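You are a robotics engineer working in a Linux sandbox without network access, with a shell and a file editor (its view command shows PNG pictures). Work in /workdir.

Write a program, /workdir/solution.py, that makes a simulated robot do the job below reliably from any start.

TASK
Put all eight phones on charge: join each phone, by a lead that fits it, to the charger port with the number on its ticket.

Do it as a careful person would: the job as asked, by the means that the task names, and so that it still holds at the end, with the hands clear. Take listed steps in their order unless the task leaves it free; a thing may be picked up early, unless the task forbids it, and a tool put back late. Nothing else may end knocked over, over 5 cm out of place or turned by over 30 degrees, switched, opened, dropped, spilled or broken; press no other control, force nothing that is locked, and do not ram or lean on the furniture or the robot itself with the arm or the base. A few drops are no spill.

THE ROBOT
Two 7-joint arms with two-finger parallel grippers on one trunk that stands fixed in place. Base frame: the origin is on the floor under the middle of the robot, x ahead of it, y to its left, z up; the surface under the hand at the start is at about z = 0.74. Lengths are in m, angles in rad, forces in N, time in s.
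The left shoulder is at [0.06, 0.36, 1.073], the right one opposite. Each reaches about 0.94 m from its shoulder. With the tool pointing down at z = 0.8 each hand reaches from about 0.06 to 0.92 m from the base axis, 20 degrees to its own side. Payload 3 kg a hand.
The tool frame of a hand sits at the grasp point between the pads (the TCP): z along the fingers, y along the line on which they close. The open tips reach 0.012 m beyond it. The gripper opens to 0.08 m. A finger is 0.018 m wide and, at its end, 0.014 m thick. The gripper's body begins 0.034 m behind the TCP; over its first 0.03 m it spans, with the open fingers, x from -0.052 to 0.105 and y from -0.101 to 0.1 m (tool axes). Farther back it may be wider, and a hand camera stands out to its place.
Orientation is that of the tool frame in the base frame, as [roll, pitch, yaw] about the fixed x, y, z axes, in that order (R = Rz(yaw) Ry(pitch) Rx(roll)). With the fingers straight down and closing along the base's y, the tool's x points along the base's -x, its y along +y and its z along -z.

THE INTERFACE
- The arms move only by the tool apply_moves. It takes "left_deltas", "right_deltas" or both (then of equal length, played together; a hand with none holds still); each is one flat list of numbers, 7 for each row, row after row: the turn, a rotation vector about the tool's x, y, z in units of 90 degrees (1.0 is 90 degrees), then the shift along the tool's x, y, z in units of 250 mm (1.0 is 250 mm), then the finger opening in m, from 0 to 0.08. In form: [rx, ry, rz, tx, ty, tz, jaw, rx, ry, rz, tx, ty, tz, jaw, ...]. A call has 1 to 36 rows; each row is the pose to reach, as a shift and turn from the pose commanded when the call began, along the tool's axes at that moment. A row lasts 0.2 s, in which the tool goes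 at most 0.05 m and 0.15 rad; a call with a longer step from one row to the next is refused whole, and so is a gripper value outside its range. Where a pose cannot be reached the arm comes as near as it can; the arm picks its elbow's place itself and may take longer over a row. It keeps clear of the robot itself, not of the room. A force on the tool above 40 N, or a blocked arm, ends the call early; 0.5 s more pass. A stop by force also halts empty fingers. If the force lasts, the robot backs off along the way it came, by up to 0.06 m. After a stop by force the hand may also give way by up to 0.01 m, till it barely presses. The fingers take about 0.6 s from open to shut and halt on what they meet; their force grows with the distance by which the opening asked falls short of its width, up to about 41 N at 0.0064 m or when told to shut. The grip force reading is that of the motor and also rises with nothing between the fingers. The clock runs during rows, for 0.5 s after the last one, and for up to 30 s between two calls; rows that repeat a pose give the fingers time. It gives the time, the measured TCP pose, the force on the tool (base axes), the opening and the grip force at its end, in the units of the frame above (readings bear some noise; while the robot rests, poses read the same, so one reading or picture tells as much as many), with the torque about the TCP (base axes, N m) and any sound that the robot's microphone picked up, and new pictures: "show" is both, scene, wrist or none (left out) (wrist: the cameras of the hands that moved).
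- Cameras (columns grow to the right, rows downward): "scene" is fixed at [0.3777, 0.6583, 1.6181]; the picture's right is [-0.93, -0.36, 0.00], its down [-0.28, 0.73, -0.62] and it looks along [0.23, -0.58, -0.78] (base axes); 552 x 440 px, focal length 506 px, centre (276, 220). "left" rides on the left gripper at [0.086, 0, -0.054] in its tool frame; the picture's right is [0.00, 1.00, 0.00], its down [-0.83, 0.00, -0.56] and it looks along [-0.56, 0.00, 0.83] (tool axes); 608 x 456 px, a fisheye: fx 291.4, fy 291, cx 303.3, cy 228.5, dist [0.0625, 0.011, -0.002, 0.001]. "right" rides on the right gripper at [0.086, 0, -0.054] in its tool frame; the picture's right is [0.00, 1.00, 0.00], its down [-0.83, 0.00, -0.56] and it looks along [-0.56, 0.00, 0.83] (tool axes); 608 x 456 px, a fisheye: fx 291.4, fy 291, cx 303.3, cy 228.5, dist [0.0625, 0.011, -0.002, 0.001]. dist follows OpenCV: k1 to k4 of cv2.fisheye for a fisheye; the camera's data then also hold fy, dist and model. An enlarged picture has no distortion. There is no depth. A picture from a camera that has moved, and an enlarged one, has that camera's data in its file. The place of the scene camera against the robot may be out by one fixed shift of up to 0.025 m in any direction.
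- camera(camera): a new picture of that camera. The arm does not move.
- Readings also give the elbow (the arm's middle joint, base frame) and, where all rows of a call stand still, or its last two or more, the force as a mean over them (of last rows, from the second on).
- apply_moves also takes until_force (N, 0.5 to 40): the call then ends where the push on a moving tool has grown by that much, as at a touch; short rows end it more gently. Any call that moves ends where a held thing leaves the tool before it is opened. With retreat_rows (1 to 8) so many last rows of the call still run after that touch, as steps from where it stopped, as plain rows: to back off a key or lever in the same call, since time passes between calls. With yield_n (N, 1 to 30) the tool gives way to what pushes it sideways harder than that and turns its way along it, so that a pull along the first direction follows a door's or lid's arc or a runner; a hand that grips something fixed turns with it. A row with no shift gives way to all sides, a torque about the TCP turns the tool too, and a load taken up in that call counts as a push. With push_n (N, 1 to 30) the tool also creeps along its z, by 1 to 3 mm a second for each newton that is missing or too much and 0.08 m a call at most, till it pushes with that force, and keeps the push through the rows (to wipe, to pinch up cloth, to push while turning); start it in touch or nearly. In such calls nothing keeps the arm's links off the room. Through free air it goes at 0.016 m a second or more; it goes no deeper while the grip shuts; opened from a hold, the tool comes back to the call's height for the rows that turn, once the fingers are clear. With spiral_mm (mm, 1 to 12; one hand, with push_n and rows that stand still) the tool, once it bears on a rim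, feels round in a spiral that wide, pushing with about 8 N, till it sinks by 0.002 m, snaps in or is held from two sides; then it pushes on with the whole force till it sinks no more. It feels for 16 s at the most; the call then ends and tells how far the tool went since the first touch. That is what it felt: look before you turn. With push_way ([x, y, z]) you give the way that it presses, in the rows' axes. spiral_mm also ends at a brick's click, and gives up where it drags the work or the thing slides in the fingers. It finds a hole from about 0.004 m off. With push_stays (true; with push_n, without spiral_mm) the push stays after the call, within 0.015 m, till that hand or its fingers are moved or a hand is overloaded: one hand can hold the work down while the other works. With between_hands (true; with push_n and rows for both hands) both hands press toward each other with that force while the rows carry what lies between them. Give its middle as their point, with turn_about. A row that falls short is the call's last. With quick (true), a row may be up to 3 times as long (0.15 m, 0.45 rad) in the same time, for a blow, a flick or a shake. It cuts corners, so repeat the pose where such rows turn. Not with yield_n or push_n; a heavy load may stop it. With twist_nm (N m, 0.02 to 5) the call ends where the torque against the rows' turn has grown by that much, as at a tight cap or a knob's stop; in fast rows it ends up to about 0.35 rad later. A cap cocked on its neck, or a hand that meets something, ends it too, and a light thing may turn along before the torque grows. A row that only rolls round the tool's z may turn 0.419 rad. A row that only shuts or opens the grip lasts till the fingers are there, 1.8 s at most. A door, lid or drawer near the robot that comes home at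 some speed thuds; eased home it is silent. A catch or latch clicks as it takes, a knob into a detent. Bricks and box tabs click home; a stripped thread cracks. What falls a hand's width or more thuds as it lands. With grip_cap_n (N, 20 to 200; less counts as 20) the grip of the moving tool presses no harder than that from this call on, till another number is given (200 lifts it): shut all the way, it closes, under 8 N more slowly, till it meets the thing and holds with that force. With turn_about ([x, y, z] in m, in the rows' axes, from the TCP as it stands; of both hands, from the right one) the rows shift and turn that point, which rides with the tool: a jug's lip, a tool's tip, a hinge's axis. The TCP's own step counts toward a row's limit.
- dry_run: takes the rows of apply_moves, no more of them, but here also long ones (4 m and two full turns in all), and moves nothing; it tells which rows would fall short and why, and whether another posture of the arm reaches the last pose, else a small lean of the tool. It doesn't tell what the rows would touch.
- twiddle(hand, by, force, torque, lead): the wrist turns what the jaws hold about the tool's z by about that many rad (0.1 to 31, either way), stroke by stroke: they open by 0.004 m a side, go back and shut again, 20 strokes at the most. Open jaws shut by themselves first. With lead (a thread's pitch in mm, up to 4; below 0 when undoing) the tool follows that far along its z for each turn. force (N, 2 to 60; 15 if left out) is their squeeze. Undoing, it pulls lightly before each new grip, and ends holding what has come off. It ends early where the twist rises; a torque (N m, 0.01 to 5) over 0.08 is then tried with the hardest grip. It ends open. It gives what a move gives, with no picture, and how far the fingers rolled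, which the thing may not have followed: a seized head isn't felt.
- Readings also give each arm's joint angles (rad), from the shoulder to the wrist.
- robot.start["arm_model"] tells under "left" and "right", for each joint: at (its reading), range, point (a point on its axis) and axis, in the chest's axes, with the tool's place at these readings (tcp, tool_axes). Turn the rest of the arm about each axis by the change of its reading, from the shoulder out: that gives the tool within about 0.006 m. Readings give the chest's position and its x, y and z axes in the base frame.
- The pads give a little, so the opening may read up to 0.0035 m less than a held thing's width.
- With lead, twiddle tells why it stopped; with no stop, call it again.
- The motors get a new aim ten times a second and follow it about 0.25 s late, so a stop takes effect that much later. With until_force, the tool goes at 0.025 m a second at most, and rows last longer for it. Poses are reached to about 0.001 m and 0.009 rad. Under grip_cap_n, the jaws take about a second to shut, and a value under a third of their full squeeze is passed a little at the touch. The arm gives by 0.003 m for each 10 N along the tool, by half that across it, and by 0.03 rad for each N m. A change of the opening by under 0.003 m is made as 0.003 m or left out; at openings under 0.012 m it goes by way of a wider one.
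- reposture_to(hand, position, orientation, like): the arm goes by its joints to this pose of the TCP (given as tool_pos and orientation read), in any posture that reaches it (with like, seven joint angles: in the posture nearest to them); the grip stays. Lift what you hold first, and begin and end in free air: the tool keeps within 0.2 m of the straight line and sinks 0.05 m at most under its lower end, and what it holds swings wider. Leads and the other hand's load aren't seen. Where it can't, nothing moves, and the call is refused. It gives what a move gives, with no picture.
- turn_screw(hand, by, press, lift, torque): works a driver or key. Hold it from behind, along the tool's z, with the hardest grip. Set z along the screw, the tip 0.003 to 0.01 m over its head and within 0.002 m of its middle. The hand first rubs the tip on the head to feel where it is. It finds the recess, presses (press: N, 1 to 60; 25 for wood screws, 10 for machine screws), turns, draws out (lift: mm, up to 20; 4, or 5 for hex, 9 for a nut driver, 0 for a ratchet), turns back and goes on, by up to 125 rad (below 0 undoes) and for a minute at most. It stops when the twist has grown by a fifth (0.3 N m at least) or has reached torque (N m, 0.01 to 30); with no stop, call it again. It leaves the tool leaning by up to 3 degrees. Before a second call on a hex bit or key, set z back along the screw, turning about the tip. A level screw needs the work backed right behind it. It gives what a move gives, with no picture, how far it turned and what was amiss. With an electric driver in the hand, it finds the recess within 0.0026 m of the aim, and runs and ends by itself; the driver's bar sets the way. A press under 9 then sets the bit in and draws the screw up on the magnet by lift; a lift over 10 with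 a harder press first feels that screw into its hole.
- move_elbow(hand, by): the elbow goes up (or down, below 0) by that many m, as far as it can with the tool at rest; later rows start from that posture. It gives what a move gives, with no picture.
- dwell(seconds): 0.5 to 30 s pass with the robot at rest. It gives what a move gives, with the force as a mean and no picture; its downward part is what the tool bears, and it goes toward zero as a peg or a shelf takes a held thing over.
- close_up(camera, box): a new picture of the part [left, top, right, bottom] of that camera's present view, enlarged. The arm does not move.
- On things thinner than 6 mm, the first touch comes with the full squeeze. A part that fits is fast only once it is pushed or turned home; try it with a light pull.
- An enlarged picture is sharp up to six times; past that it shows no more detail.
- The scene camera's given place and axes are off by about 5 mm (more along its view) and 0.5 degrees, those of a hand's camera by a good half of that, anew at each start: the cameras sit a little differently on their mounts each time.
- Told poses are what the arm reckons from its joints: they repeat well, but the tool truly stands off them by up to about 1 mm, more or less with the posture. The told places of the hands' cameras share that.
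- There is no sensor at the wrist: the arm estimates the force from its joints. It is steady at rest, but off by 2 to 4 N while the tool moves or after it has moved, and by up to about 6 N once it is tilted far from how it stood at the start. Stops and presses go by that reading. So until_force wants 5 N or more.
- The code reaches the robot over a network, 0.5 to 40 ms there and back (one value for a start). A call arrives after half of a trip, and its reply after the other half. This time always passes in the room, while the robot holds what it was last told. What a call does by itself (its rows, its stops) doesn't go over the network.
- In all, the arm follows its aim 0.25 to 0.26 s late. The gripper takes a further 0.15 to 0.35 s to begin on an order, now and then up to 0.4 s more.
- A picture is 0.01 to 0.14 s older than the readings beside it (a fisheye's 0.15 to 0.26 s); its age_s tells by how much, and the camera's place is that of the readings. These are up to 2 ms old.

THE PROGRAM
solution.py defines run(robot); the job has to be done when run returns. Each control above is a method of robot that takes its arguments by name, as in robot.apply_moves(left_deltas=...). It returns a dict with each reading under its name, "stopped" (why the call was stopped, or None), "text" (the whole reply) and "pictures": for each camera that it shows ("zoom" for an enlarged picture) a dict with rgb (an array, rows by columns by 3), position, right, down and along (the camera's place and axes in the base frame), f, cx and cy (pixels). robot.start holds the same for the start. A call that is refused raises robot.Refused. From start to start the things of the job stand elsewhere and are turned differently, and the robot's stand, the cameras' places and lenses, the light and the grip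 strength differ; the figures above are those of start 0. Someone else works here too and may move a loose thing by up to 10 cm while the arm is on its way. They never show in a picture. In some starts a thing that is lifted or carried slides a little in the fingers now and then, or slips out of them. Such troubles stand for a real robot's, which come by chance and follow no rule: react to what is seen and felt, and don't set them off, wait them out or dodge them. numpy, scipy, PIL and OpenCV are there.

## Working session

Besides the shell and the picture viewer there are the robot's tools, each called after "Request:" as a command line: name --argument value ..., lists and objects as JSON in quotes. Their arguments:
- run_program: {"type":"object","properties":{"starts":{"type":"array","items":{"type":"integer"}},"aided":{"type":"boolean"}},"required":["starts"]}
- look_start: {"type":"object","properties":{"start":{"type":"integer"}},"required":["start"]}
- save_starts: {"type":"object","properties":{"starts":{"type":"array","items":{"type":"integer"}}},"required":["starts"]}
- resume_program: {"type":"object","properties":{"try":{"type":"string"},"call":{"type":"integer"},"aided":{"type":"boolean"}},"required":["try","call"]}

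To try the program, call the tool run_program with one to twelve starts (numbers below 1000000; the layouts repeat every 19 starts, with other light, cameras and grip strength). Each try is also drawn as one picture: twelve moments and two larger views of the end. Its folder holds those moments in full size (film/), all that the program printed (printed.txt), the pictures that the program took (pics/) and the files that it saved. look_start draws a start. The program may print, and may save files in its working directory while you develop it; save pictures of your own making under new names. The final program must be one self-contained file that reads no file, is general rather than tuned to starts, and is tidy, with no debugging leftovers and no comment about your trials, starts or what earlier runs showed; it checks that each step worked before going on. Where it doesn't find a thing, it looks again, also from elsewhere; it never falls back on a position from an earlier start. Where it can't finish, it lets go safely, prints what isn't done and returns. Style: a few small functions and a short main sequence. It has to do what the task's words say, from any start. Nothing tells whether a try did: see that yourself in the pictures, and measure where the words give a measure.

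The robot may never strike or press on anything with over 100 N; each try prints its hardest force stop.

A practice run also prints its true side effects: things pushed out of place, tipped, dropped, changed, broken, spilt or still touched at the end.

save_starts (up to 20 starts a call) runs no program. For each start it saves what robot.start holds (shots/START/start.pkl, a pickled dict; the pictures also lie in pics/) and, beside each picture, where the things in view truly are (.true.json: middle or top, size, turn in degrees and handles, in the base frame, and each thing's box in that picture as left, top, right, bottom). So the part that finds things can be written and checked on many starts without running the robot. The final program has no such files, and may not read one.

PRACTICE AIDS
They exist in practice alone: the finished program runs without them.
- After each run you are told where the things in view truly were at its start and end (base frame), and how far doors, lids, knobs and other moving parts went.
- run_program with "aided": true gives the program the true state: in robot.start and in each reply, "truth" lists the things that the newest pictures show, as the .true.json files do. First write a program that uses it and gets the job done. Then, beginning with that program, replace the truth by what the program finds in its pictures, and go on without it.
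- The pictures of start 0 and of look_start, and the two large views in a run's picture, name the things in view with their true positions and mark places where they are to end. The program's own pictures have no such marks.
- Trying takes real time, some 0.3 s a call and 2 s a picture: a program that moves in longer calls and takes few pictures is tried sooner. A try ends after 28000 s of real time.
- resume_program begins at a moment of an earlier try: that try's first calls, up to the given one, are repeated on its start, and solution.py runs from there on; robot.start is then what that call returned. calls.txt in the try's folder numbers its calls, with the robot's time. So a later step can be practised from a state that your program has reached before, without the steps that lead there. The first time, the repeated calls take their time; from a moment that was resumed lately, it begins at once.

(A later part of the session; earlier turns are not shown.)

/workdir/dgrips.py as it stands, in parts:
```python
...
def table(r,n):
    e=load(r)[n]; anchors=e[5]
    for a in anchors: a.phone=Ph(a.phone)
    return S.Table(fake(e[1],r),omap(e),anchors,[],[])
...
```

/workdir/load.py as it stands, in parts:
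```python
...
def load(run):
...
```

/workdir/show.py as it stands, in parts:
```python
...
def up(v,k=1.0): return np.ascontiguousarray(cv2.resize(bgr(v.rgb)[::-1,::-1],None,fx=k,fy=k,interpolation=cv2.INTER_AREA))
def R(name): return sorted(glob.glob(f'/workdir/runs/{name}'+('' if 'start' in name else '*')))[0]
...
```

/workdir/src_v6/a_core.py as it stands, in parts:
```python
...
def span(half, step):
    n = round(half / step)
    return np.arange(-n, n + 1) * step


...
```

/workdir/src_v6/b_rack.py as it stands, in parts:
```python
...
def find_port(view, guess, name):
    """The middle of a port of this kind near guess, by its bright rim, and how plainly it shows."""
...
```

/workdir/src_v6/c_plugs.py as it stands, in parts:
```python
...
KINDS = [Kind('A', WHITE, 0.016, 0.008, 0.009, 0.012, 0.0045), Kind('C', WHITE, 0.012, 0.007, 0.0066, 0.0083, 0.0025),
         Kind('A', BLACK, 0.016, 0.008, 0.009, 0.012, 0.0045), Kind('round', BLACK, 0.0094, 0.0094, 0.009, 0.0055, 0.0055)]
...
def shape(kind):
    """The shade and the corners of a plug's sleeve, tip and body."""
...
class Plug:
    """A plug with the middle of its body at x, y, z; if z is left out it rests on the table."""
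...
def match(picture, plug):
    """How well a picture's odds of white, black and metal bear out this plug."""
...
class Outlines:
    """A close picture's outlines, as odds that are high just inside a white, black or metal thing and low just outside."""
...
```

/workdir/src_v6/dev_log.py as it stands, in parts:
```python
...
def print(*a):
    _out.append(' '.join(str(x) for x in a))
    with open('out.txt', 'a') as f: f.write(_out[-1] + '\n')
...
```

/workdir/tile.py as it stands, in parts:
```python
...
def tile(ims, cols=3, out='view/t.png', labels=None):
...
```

```bash
cd /workdir && python lg.py 044_start39 | cut -c1-230; cat dgrips.py show.py dv.py
```

```text
##### 044_start39

#8 t79 AC,AC,AC,Ar GRIP(0.07,0.45,0.16) A s0.55 w15.4 h0.09+0.37 #11 L6.0 s1.1 NO24:5.7 IN20
#13 t125 AC,AC,AC,A*r GRIP(0.08,0.38,1.47) r r0.07 p-0.10 s0.32 dn1.4 w8.9 #15 L0.8 s4.3 IN21
#17 t165 AC,AC,AC GRIP(0.22,0.39,-0.1) A w15.4 h0.12+0.39 #20 L-0.2 s3.2 IN40
#22 t210 AC,AC,A*C GRIP(0.07,0.34,1.34) C p-0.11 dn3.2 w11.0 #24 L1.0 s3.7 IN41
#26 t246 AC,AC GRIP(0.18,0.31,-0.14) A w15.1 h0.12+0.4 #29 L-0.4 s4.1 IN30
#31 t289 A!C,A*C! PULL(0.14,0.38,1.94) c1 0.16,0.32>0.16,0.26 cw0.0 | no grip on the cable alone
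#33 t309 A!C,A*C! GRIP(0.14,0.38,1.97) C r1.02 p-0.30 w6.5 H hw6.2 rw11.3 #37 L0.8 s2.4 IN31
#39 t381 AC GRIP(0.12,0.37,1.06) A w15.4 h0.12+0.4 #42 L4.4 s7.2 NO24:11.6 NO33:13.6 #44 L0.2 s16.6 NO24:16.5 #46 L1.4 s16.8 NO24:16.7 H hw0.0 | the other hand did not get hold of the plug put
#49 t478 AC GRIP(0.09,0.40,1.34) A r-0.44 p0.22 low1.4 w16.8 h0.15+0.41 H![ 0.7 -5.4  3.6] hw0.0 | the other hand did not get hold of the plug put
#53 t532 AC GRIP(0.10,0.38,2.1) A sk-0.3 r0.73 p0.53 low1.7 w7.9 | !! 555.3 left [0.1096 0.3909 0.4996] None ['heard: pop'] h0.11+0.39 H![  0.9 -11.1   9. ] hw0.0 | the other hand did not get hold of the plug put
#63 t592 AC,A!- GRIP(0.08,0.38,2.05) A sk-0.2 p0.23 w15.4 h0.13+0.41 H![ 0.4 -5.2  5.2] hw3.8 | the other hand did not get hold of the plug put
#67 t648 A!-,A!C GRIP(0.10,0.39,1.57) A r-1.53 p-0.09 w7.9 h0.13+0.41 H hw7.7 rw15.4 #72 L-0.8 s4.2 IN10
#74 t716 A*C,A!- GRIP(0.09,0.38,0.13) C r-0.21 p-0.14 w12.0 H hw6.2 rw11.3 #78 L0.8 s2.5 IN11
#89 t790 AC,AC,AC,Ar GRIP(0.13,-0.27,0.0) A sk0.7 w15.4 put
#91 t818 AC,AC,AC,Ar GRIP(0.10,-0.33,-0.14) A r0.08 w15.4 h0.1-0.35 #94 L-1.2 s3.3 IN50
#96 t862 AC,AC,A*C,Ar GRIP(0.07,-0.39,-1.71) C low4.1 w11.0 #98 L-5.6 s5.2 NO24:5.3 NO33:5.9 #100 L-3.0 SWEEP s5.1 IN51
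#103 t921 AC,AC,Ar GRIP(0.24,-0.32,0.31) A w15.4 h0.13-0.36 #106 L-0.8 s3.1 IN70
#108 t964 AC,A!C!,A*-,Ar START | fetch back [True, False] | unplug [-0.1 -0.1 -0.1] | unplug 0.0154 | !! 977.3 right [ 0.1825 -0.0801  0.1439] None ['heard: pop'] h0.07-0.41 #111 L-0.4 s2.9 IN70
#116 t1009 AC,A*C,A!C!,Ar GRIP(0.08,-0.38,-0.77) C r-0.34 low5.7 s0.40 | the plug is no longer where it was seen
#118 t1027 AC,A*C,A!C!,Ar PULL(0.08,-0.38,-0.79) c2 0.03,-0.30>0.06,-0.26 cw2.2
#120 t1052 AC,A!C,A*-,Ar START | fetch back [True, False] | unplug [ 0.   0.5 -0.1] | unplug 0.0154 | !! 1065.8 right [ 0.1828 -0.0796  0.1448] None ['heard: pop'] h0.08-0.41 #123 L-1.6 s3. IN70
#128 t1098 AC,A*C,A!C!,Ar START(0.08,-0.39,-0.86) | fetch back [True, False] | unplug [-0.2 -0.1  0.6] | unplug 0.0154 | !! 1112.7 right [ 0.1825 -0.0802  0.1448] None ['heard: pop'] h0.13-0.39 #131 L-0.6 s2.4 IN70
#136 t1143 AC,A*C,A!C!,Ar START(0.08,-0.37,-0.85) | fetch back [True, False] | unplug [ 0.1 -0.7  0.1] | unplug 0.0154 | !! 1158.2 right [ 0.1834 -0.0805  0.1445] None ['heard: pop'] h0.13-0.38 #139 L-0.4 s2.5 IN70
#144 t1189 AC,A!C!,A*-,Ar START | fetch back [True, False] | unplug [ 0.5 -0.1  0.6] | unplug 0.0154 | !! 1203.5 right [ 0.1832 -0.0799  0.144 ] None ['heard: pop'] h0.16-0.37 #147 L0.6 s2.4 IN70
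#152 t1236 AC,A!C!,A*-,Ar START | fetch back [True, False] | unplug [0.  0.2 0.3] | unplug 0.0154 | !! 1250.1 right [ 0.1828 -0.08    0.144 ] None ['heard: pop'] h0.17-0.37 #155 L-0.2 s2.5 IN70
#160 t1280 AC,A!C!,A*-,Ar START | fetch back [True, False] | unplug [-0.5  0.   0.2] | unplug 0.0154 | !! 1294.3 right [ 0.1834 -0.0805  0.144 ] None ['heard: pop'] h0.07-0.41 #163 L-0.4 s2.5 IN70
#168 t1326 AC,A!C,A*C!,Ar GRIP(0.05,-0.34,-1.01) C r1.57 p0.19 s0.31 | the plug is no longer where it was seen
#170 t1344 AC,A!C,A*C!,Ar PULL(0.05,-0.35,-1.01) c1 0.03,-0.29>0.02,-0.22 cw2.2
#172 t1370 AC,A!C!,A*-,Ar START | fetch back [True, False] | unplug [ 0.2 -0.1  0.1] | unplug 0.0154 | !! 1383.8 right [ 0.1828 -0.0802  0.1439] None ['heard: pop'] h0.08-0.41 #175 L-0.6 s2.1 IN70
#180 t1415 AC,A!C,A*C!,Ar GRIP(0.04,-0.34,-1.07) C r1.57 p0.13 s0.34 | the plug is no longer where it was seen
#182 t1434 AC,A!C,A*C!,Ar PULL(0.04,-0.34,-1.07) c1 0.02,-0.28>0.04,-0.22 cw2.2 | Not on charge: tickets [7, 8, 6]
from show import *
import types,json
def fake(side,r):
    st,_=pickle.load(open(r+'/state.pkl','rb')); o,f=st[0][:2]
    a=types.SimpleNamespace(side=side); a.shoulder=S.flat(([0.06,side*0.36,0]-o)@f); return a
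class Ph:
    def __init__(s,n): s.number=n; s.ports=(S.CHARGER_PORTS[n-1],S.SLOTS[[3,1,6,8,4,2,7,5].index(n)])
def table(r,n):
    e=load(r)[n]; anchors=e[5]
    for a in anchors: a.phone=Ph(a.phone)
    return S.Table(fake(e[1],r),omap(e),anchors,[],[])
if __name__=='__main__':
  for a in sys.argv[1:]:
    r,ix=a.split(':'); r=R(r)
    for n in map(int,ix.split(',')):
        t=table(r,n)
        for l in t.leads:
            g=t.cable_grips(l,int(l.plugs[0] is None)); p=t.plan_pull(l,0) if l.plugs[0] and not l.plugs[0].phone else None
            c=l.plugs[1]
            print(a[:11],n,''.join('-' if not p else p.kind.name[0]+'*'*bool(p.phone) for p in l.plugs),len(g),np.round(min(g),2) if g else None,'pull',p and (round(p.cost,1),np.round(p.grip,2),np.round(p.goal,2)),'C yaw',c and S.grip_yaw(t.arm,S.flat(c.pos),c.heading))
from dplugs import *
import sys
S.note=lambda *a:None
def omap(e,step=0.0005):
    ys=np.sort(e[1]*np.array([0.1 if len(e)<7 else -0.03,0.57])); return S.Map(e[2],[-0.21,ys[0]],[0.3,ys[1]])
def up(v,k=1.0): return np.ascontiguousarray(cv2.resize(bgr(v.rgb)[::-1,::-1],None,fx=k,fy=k,interpolation=cv2.INTER_AREA))
def R(name): return sorted(glob.glob(f'/workdir/runs/{name}'+('' if 'start' in name else '*')))[0]
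if __name__=='__main__':
    L=load(R(sys.argv[1])); tags=sys.argv[2].split(','); ims=[]; lab=[]
    k=float(sys.argv[4]) if len(sys.argv)>4 else 0.7
    lo,hi=(map(int,sys.argv[5].split(':')) if len(sys.argv)>5 else (0,9999))
    for n,e in enumerate(L):
        if e[0] not in tags or not lo<=n<hi: continue
        if e[0]=='over':
            d=next((x for x in L[n+1:n+3] if x[0] in ('drag','over')),None); d=d if d and d[0]=='drag' else None
            ims.append(draw(omap(e),e[3],[getattr(l,'path',l) for l in e[4]]+([S.spot(np.array([d[1],d[3]]))] if d else []),scale=0.6*k,marks=[S.spot(d[1])] if d else []))
        else: ims.append(up(e[1],k))
        lab.append(n)
    tile(ims,int(sys.argv[3]),labels=lab)
from show import *
# dv.py run:idx,idx ... -> tiles
ims=[];lab=[]
k=float(sys.argv[1]); cols=int(sys.argv[2])
for a in sys.argv[3:]:
    r,ix=a.split(':'); L=load(R(r))
    for n in map(int,ix.split(',')):
        e=L[n]
        if e[0]=='over':
            d=next((x for x in L[n+1:n+3] if x[0] in ('drag','over')),None); d=d if d and d[0]=='drag' else None
            ims.append(draw(omap(e),e[3],[getattr(l,'path',l) for l in e[4]]+([S.spot(np.array([d[1],d[3]]))] if d else []),scale=0.6*k,marks=[S.spot(d[1])] if d else []))
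        else: ims.append(up(e[1],k))
        lab.append(f'{r[-2:]}:{n}')
tile(ims,cols,labels=lab)
```

```bash
cd /workdir && python dv.py 0.75 3 044_start39:103,108,116,120,128,168 && cp view/t.png view/t39.png
```

```text
(no output)
```

View /workdir/view/t39.png

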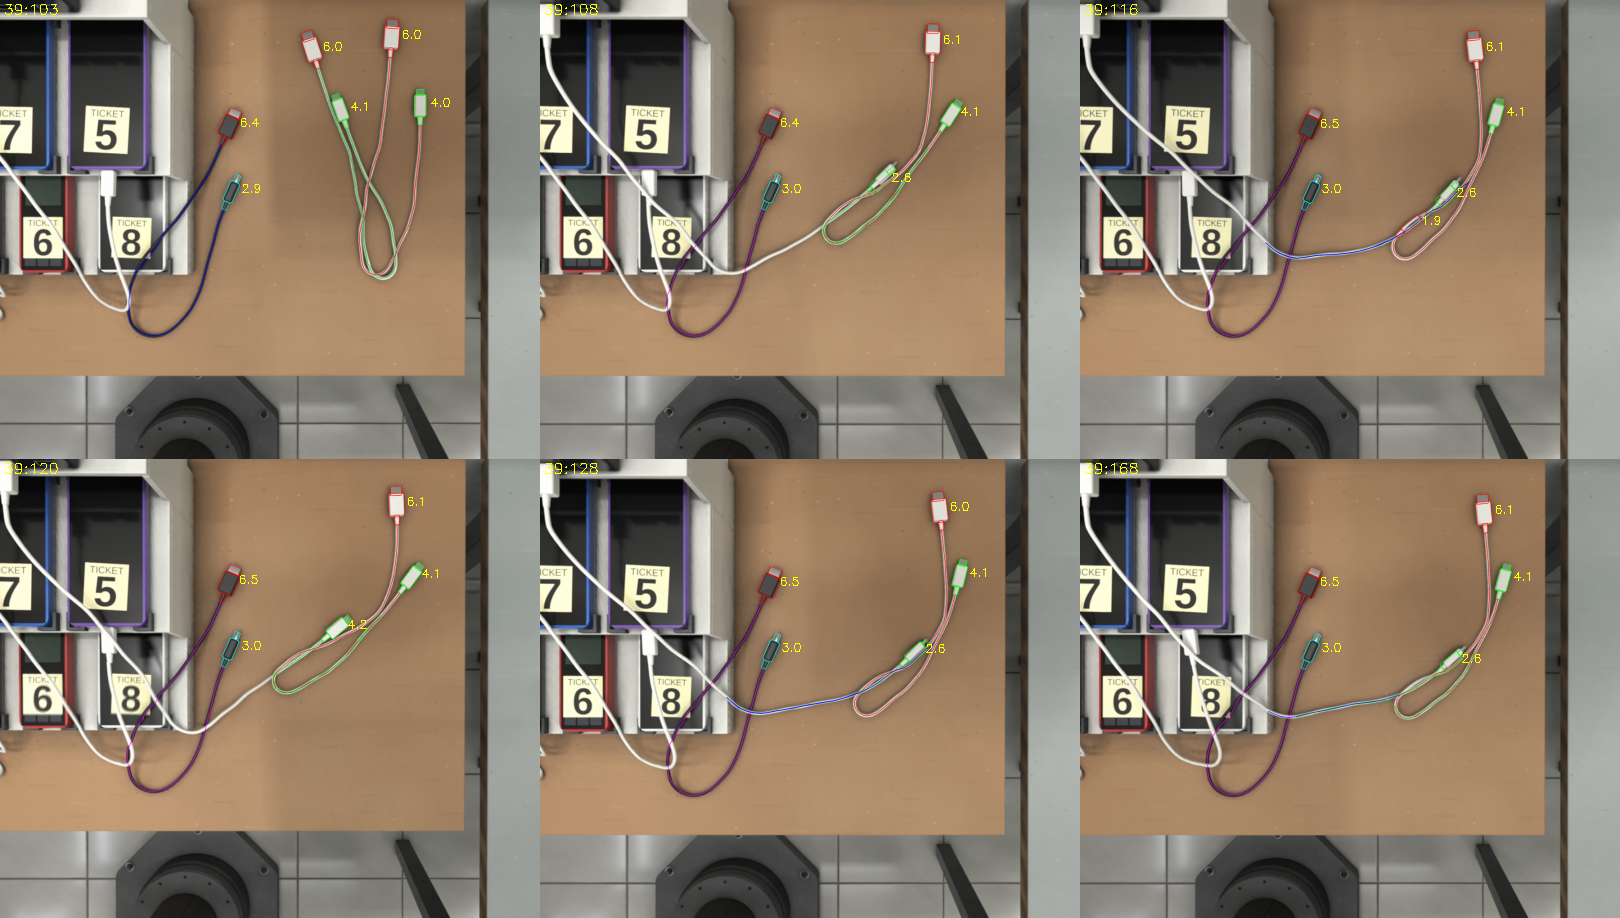

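```bash
cd /workdir && cat > doffers.py <<'E'
from dgrips import *
for a in sys.argv[1:]:
    r,ix=a.split(':'); r=R(r)
    for n in map(int,ix.split(',')):
        t=table(r,n); print('---',a[:11],n)
        nm=lambda p:'-' if not p else '%s%s%s(%.3f,%.3f,%.1f s%.1f)'%(p.kind.name[0],'!'*int(abs(p.roll)>1),'*'*bool(p.phone),*p.pos[:2],p.heading,p.score)
        for c,used,l in sorted(t.scene.offers[0],key=lambda o:o[0]+8*sum(p.score for p in o[2].plugs if p and p.phone))[:14]:
            print('*' if any(l is m for m in t.leads) else ' ','%.0f'%(c+8*sum(p.score for p in l.plugs if p and p.phone)),'raw %.0f'%(c+8*sum(p.score for p in l.plugs if p)),used,*map(nm,l.plugs),np.round(l.path[0],3),len(l.path))
E
python doffers.py 044_start39:108,120
```

```text
--- 044_start39 108
* -74 raw 7 {1, 2} A(0.251,-0.406,-0.0 s6.1) C(0.172,-0.426,-0.6 s4.1) [ 0.23  -0.406] 89
  -52 raw 17 {1, 4} A(0.251,-0.406,-0.0 s6.1) C!(0.106,-0.353,-0.8 s2.6) [ 0.23  -0.406] 83
  -46 raw 16 {1, 5} A(0.251,-0.406,-0.0 s6.1) C!(0.066,-0.305,-0.9 s1.8) [ 0.23  -0.406] 83
  -36 raw 25 {1, 5} A(0.251,-0.406,-0.0 s6.1) C!(0.067,-0.306,2.2 s1.6) [ 0.23  -0.406] 77
  -36 raw 18 {2, 4} A!(0.104,-0.352,-0.8 s2.6) C(0.172,-0.426,-0.6 s4.1) [ 0.089 -0.337] 83
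  -34 raw 35 {1, 4} A(0.251,-0.406,-0.0 s6.1) C(0.098,-0.349,2.3 s2.6) [ 0.23  -0.406] 69
  -31 raw 23 {2, 4} A!(0.099,-0.348,2.4 s2.6) C(0.172,-0.426,-0.6 s4.1) [ 0.115 -0.362] 83
  -30 raw 18 {2, 5} A!(0.066,-0.305,-0.9 s1.9) C(0.172,-0.426,-0.6 s4.1) [ 0.052 -0.289] 83
  -29 raw 18 {2, 5} A!(0.066,-0.306,2.2 s1.8) C(0.172,-0.426,-0.6 s4.1) [ 0.079 -0.323] 83
* -18 raw 18 {4, 5} A!(0.066,-0.305,-0.9 s1.9) C!(0.106,-0.353,-0.8 s2.6) [ 0.052 -0.289] 83
  -18 raw 17 {4, 5} A!(0.104,-0.352,-0.8 s2.6) C!(0.066,-0.305,-0.9 s1.8) [ 0.089 -0.337] 83
  -17 raw 18 {4, 5} A!(0.066,-0.306,2.2 s1.8) C!(0.106,-0.353,-0.8 s2.6) [ 0.079 -0.323] 83
  -16 raw 18 {4, 5} A!(0.104,-0.352,-0.8 s2.6) C!(0.067,-0.306,2.2 s1.6) [ 0.089 -0.337] 83
  -14 raw 22 {4, 5} A!(0.066,-0.305,-0.9 s1.9) C(0.098,-0.349,2.3 s2.6) [ 0.052 -0.289] 83
--- 044_start39 120
* -73 raw 8 {1, 3} A(0.248,-0.411,0.0 s6.1) C(0.168,-0.427,-0.6 s4.1) [ 0.227 -0.411] 90
  -65 raw 18 {1, 2} A(0.248,-0.411,0.0 s6.1) C(0.112,-0.345,-0.9 s4.2) [ 0.227 -0.411] 83
  -47 raw 17 {1, 5} A(0.248,-0.411,0.0 s6.1) C!(0.076,-0.296,-0.9 s1.8) [ 0.227 -0.411] 83
  -42 raw 18 {2, 3} A!(0.110,-0.343,-0.9 s3.3) C(0.168,-0.427,-0.6 s4.1) [ 0.096 -0.327] 83
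  -37 raw 25 {1, 5} A(0.248,-0.411,0.0 s6.1) C!(0.073,-0.293,2.2 s1.6) [ 0.227 -0.411] 77
* -31 raw 17 {2, 5} A!(0.075,-0.296,-1.0 s1.9) C(0.112,-0.345,-0.9 s4.2) [ 0.063 -0.279] 83
  -29 raw 18 {2, 5} A!(0.075,-0.296,2.2 s1.8) C(0.112,-0.345,-0.9 s4.2) [ 0.087 -0.313] 83
  -29 raw 18 {3, 5} A!(0.075,-0.296,-1.0 s1.9) C(0.168,-0.427,-0.6 s4.1) [ 0.063 -0.279] 83
  -28 raw 19 {3, 5} A!(0.075,-0.296,2.2 s1.8) C(0.168,-0.427,-0.6 s4.1) [ 0.087 -0.313] 83
  -24 raw 17 {2, 5} A!(0.110,-0.343,-0.9 s3.3) C!(0.076,-0.296,-0.9 s1.8) [ 0.096 -0.327] 83
  -21 raw 18 {2, 5} A!(0.110,-0.343,-0.9 s3.3) C!(0.073,-0.293,2.2 s1.6) [ 0.096 -0.327] 83
  -12 raw 22 {2} - C(0.112,-0.345,-0.9 s4.2) [ 0.006 -0.161] 42
  -9 raw 23 {3} - C(0.168,-0.427,-0.6 s4.1) [ 0.006 -0.16 ] 63
  -9 raw 40 {1} A(0.248,-0.411,0.0 s6.1) - [ 0.227 -0.411] 36
```

```bash
cd /workdir && cat > dcheck.py <<'E'
from show import *
ims=[];lab=[]
for a in sys.argv[1:]:
  for r in sorted(glob.glob('/workdir/runs/'+a+'*')):
    L=load(r)
    for n,e in enumerate(L):
        if e[0]!='check': continue
        _,view,port,name,_=e
        ph=(abs(port[1]-0.044)<0.002 and port[0]<0.2 and port[0]>0.05)
        kind=[k for k in S.KINDS if k.name==name][0]
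        if name=='A' and int(round((0.112-port[1])/0.032))+1 in (2,6): kind=S.KINDS[2]
        pic=S.Outlines(view,port,0.0004)
        sc=[max(S.match(pic,S.Plug(kind,port[0]+x-S.BODY,port[1]+y-0.016*yaw,yaw,z=port[2])) for x in S.span(0.003,0.001) for y in S.span(0.001,0.0005)) for yaw in (0,0.2,-0.2,0.3,-0.3)]
        e0=S.find_port(view,port,name)[1]
        print(r[-11:],n,name,kind.shade,'%.2f %.2f empty %.2f'%(sc[0],max(sc[1:]),e0),flush=True)
        if sc[0]<0.3 or max(sc[1:])>sc[0]: ims.append(cv2.resize(up(view,1),(200,170))); lab.append('%s:%d %.2f'%(r[-2:],n,sc[0]))
tile(ims,8,labels=lab)
E
python dcheck.py 044 | awk '{k=$3 $4; a[k]=a[k] " " $5} END{for(k in a) print k":"a[k]}'
```

```text
A0: 0.35 0.36 0.32 0.36 0.30 0.26 0.29 0.32 0.32 0.32 0.35 0.34 0.33 0.30 0.34 0.29 0.34 0.34 0.36 0.34 0.35 0.31 0.29 0.33 0.29 0.33 0.32 0.31 0.35 0.32 0.33 0.31 0.35 0.33 0.29 0.35 0.33 0.34 0.36 0.35 0.36 0.30 0.37 0.33 0.34 0.35 0.36 0.36 0.37 0.36 0.36 0.35 0.36 0.34 0.36 0.34 0.35 0.37 0.31 0.36 0.28 0.34 0.24 0.35 0.36 0.20 0.36 0.35 0.24 0.32
A1: -0.03 -0.04 -0.03 -0.04 -0.04 -0.04 -0.03 -0.01 -0.04 -0.04 -0.04 -0.03 -0.03 -0.03 -0.03 -0.04 -0.04
C0: 0.37 0.34 0.45 0.05 0.26 0.24 0.37 0.33 0.44 0.32 0.36 0.40 0.28 0.23 0.31 0.32 0.36 0.38 0.24 0.06 0.41 0.28 0.05 0.07 0.23 0.06 0.41 0.32 0.36 0.32 0.33 0.37 0.32 0.35 0.41 0.34 0.09 0.26 0.10 0.36 0.35 0.27 0.21 0.17 0.16 0.14 0.13 0.15 0.26 0.09 0.39 0.11 0.20 0.38 0.32 0.28 0.31 0.11 0.16 0.35
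round1: 0.01 0.11 0.01 0.01 0.13 0.02 0.01 0.08 0.01 -0.00 0.01 0.00 -0.00 -0.00 -0.01 0.12 -0.01
```

View /workdir/view/t.png

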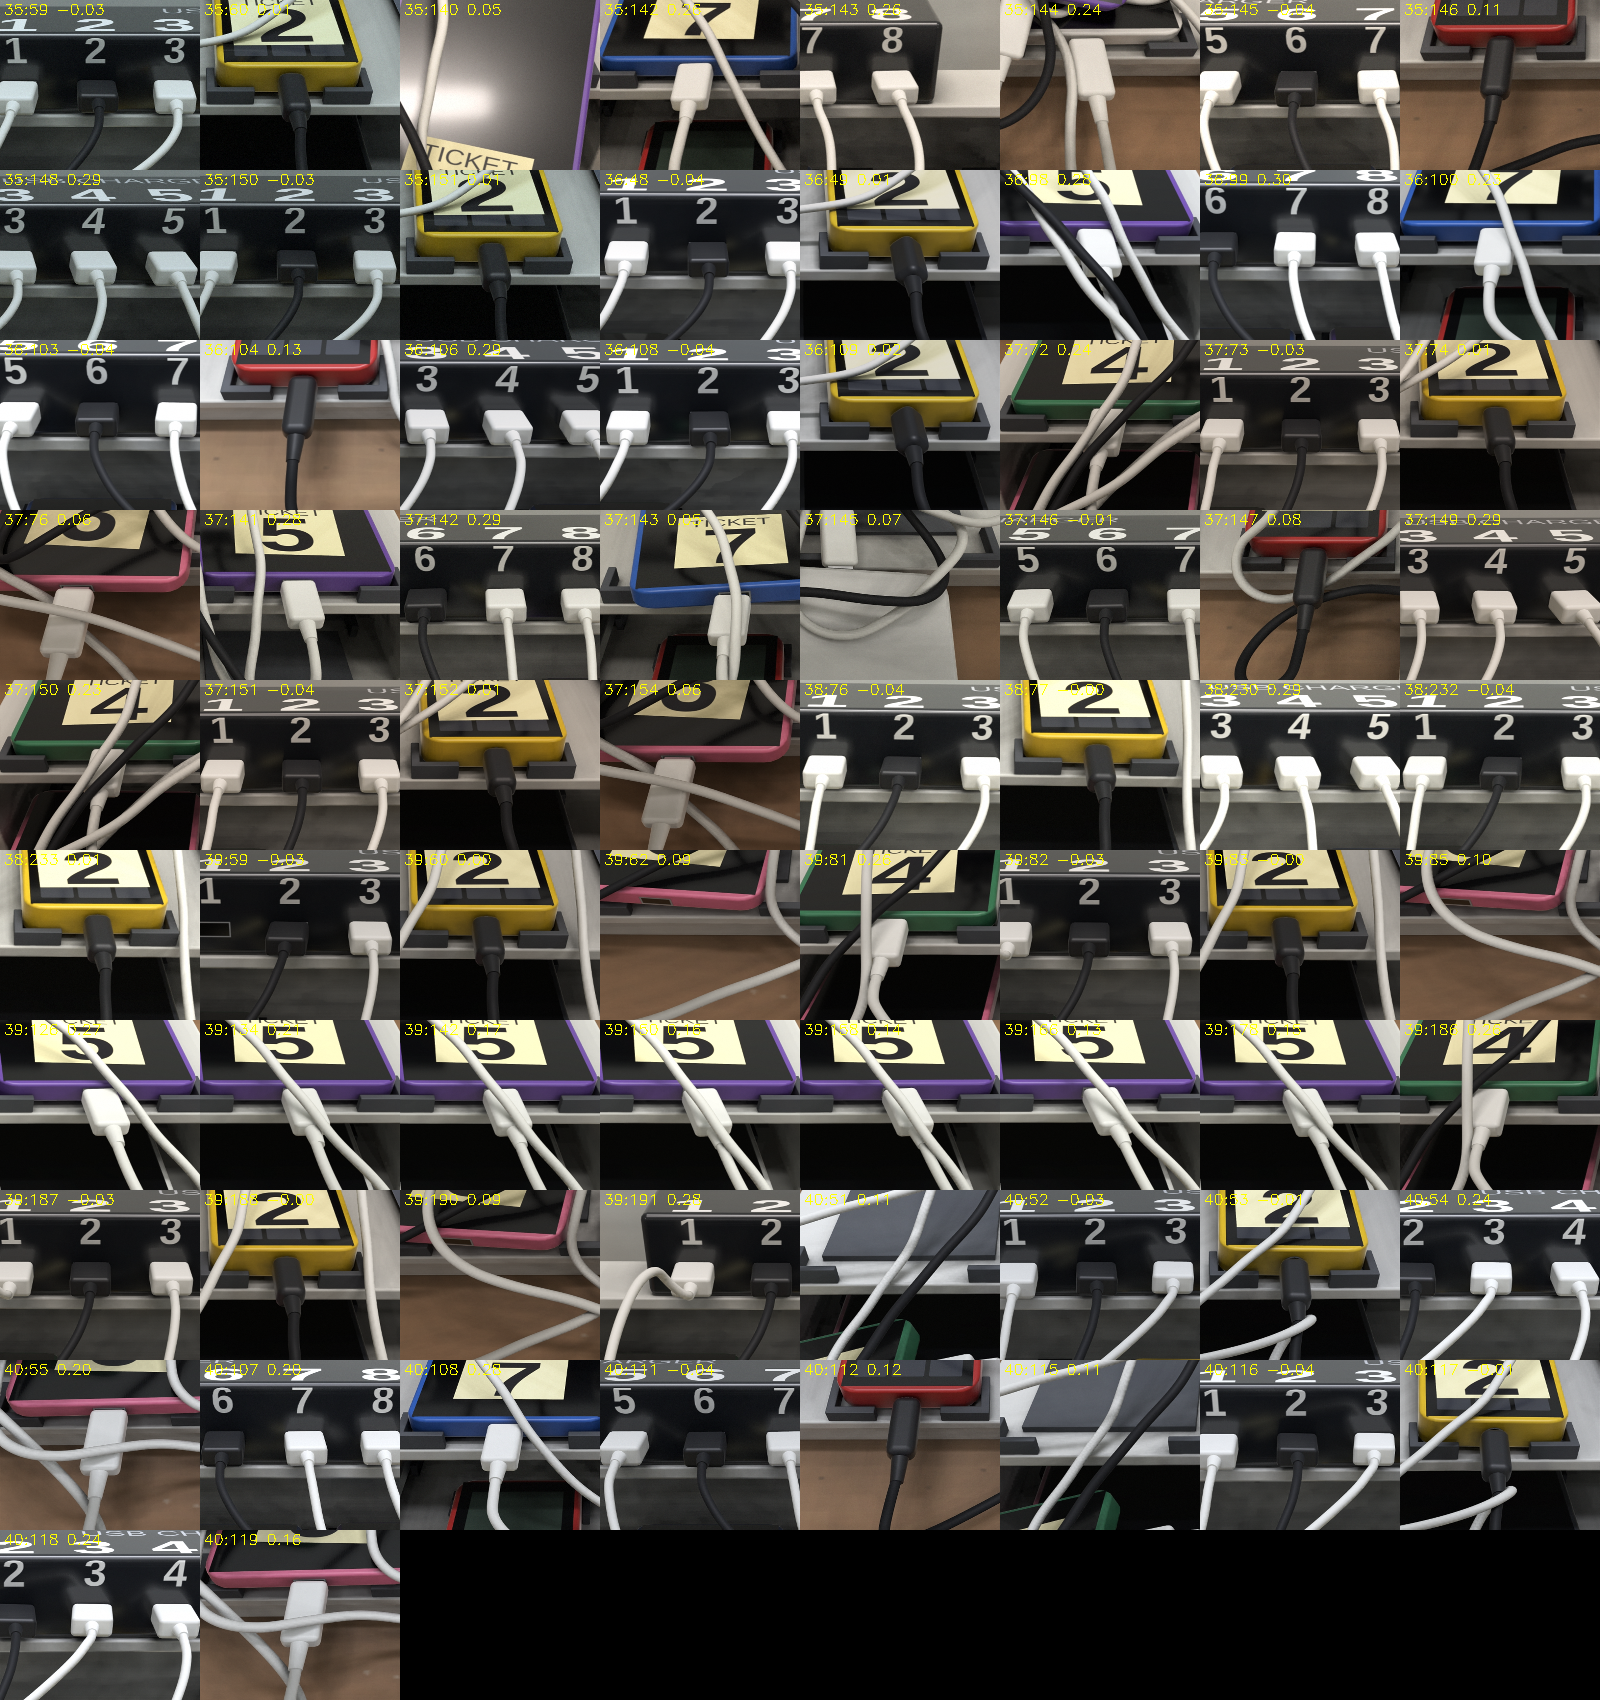

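```bash
cd /workdir && python dv.py 0.62 4 044_start39:26,28,31,33,39,41,42,49,51,53,55,63
```

```text
(no output)
```

View /workdir/view/t.png

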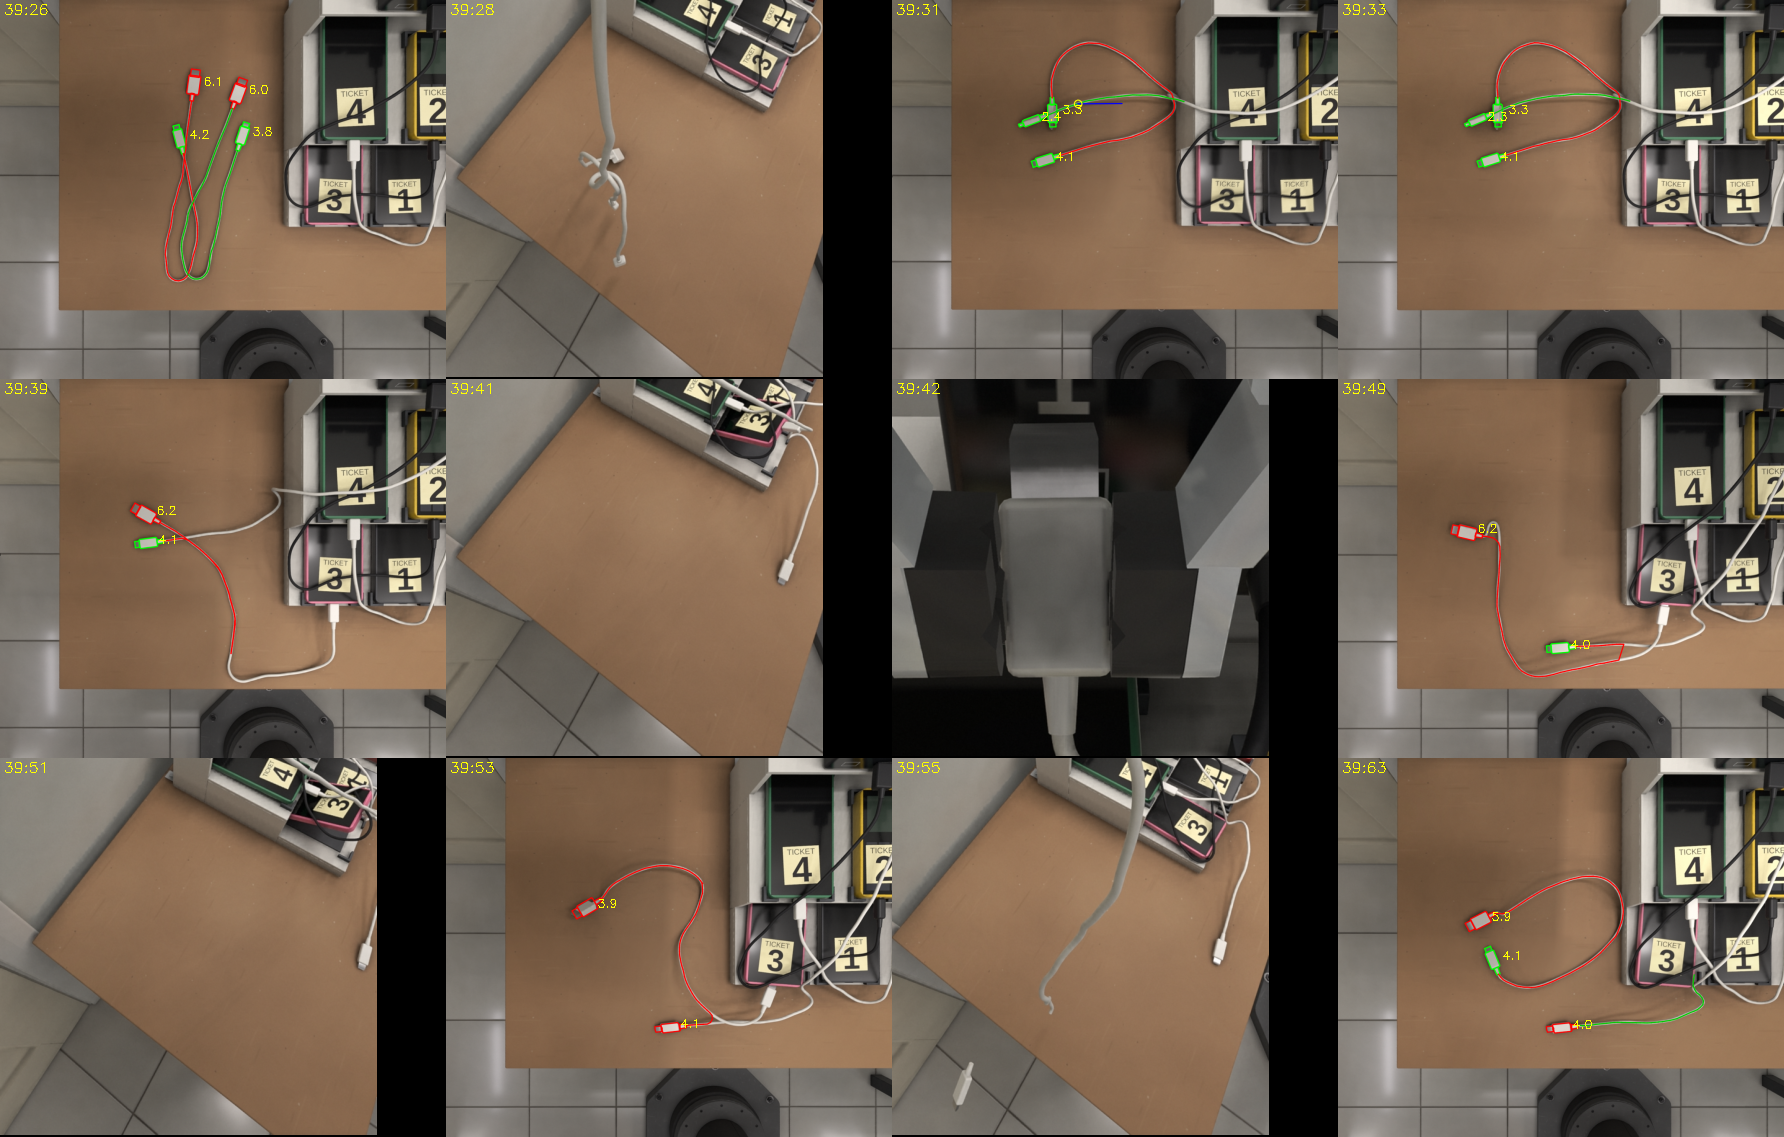

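```bash
cd /workdir && cat > dhang.py <<'E'
from show import *
ims=[];lab=[]
for a in sys.argv[1:]:
  for r in sorted(glob.glob('/workdir/runs/'+a+'*')):
    try: L=load(r)
    except Exception: continue
    for n,e in enumerate(L):
        if e[0]=='hang':
            im=up(e[1],1); h,w=im.shape[:2]
            ims.append(cv2.resize(im[h//8:h*7//8,w//8:w*7//8],(150,150),interpolation=cv2.INTER_AREA)); lab.append('%s:%d'%(r[-2:],n))
tile(ims,12,labels=lab); print(len(ims))
E
python dhang.py 044 030
```

```text
116
```

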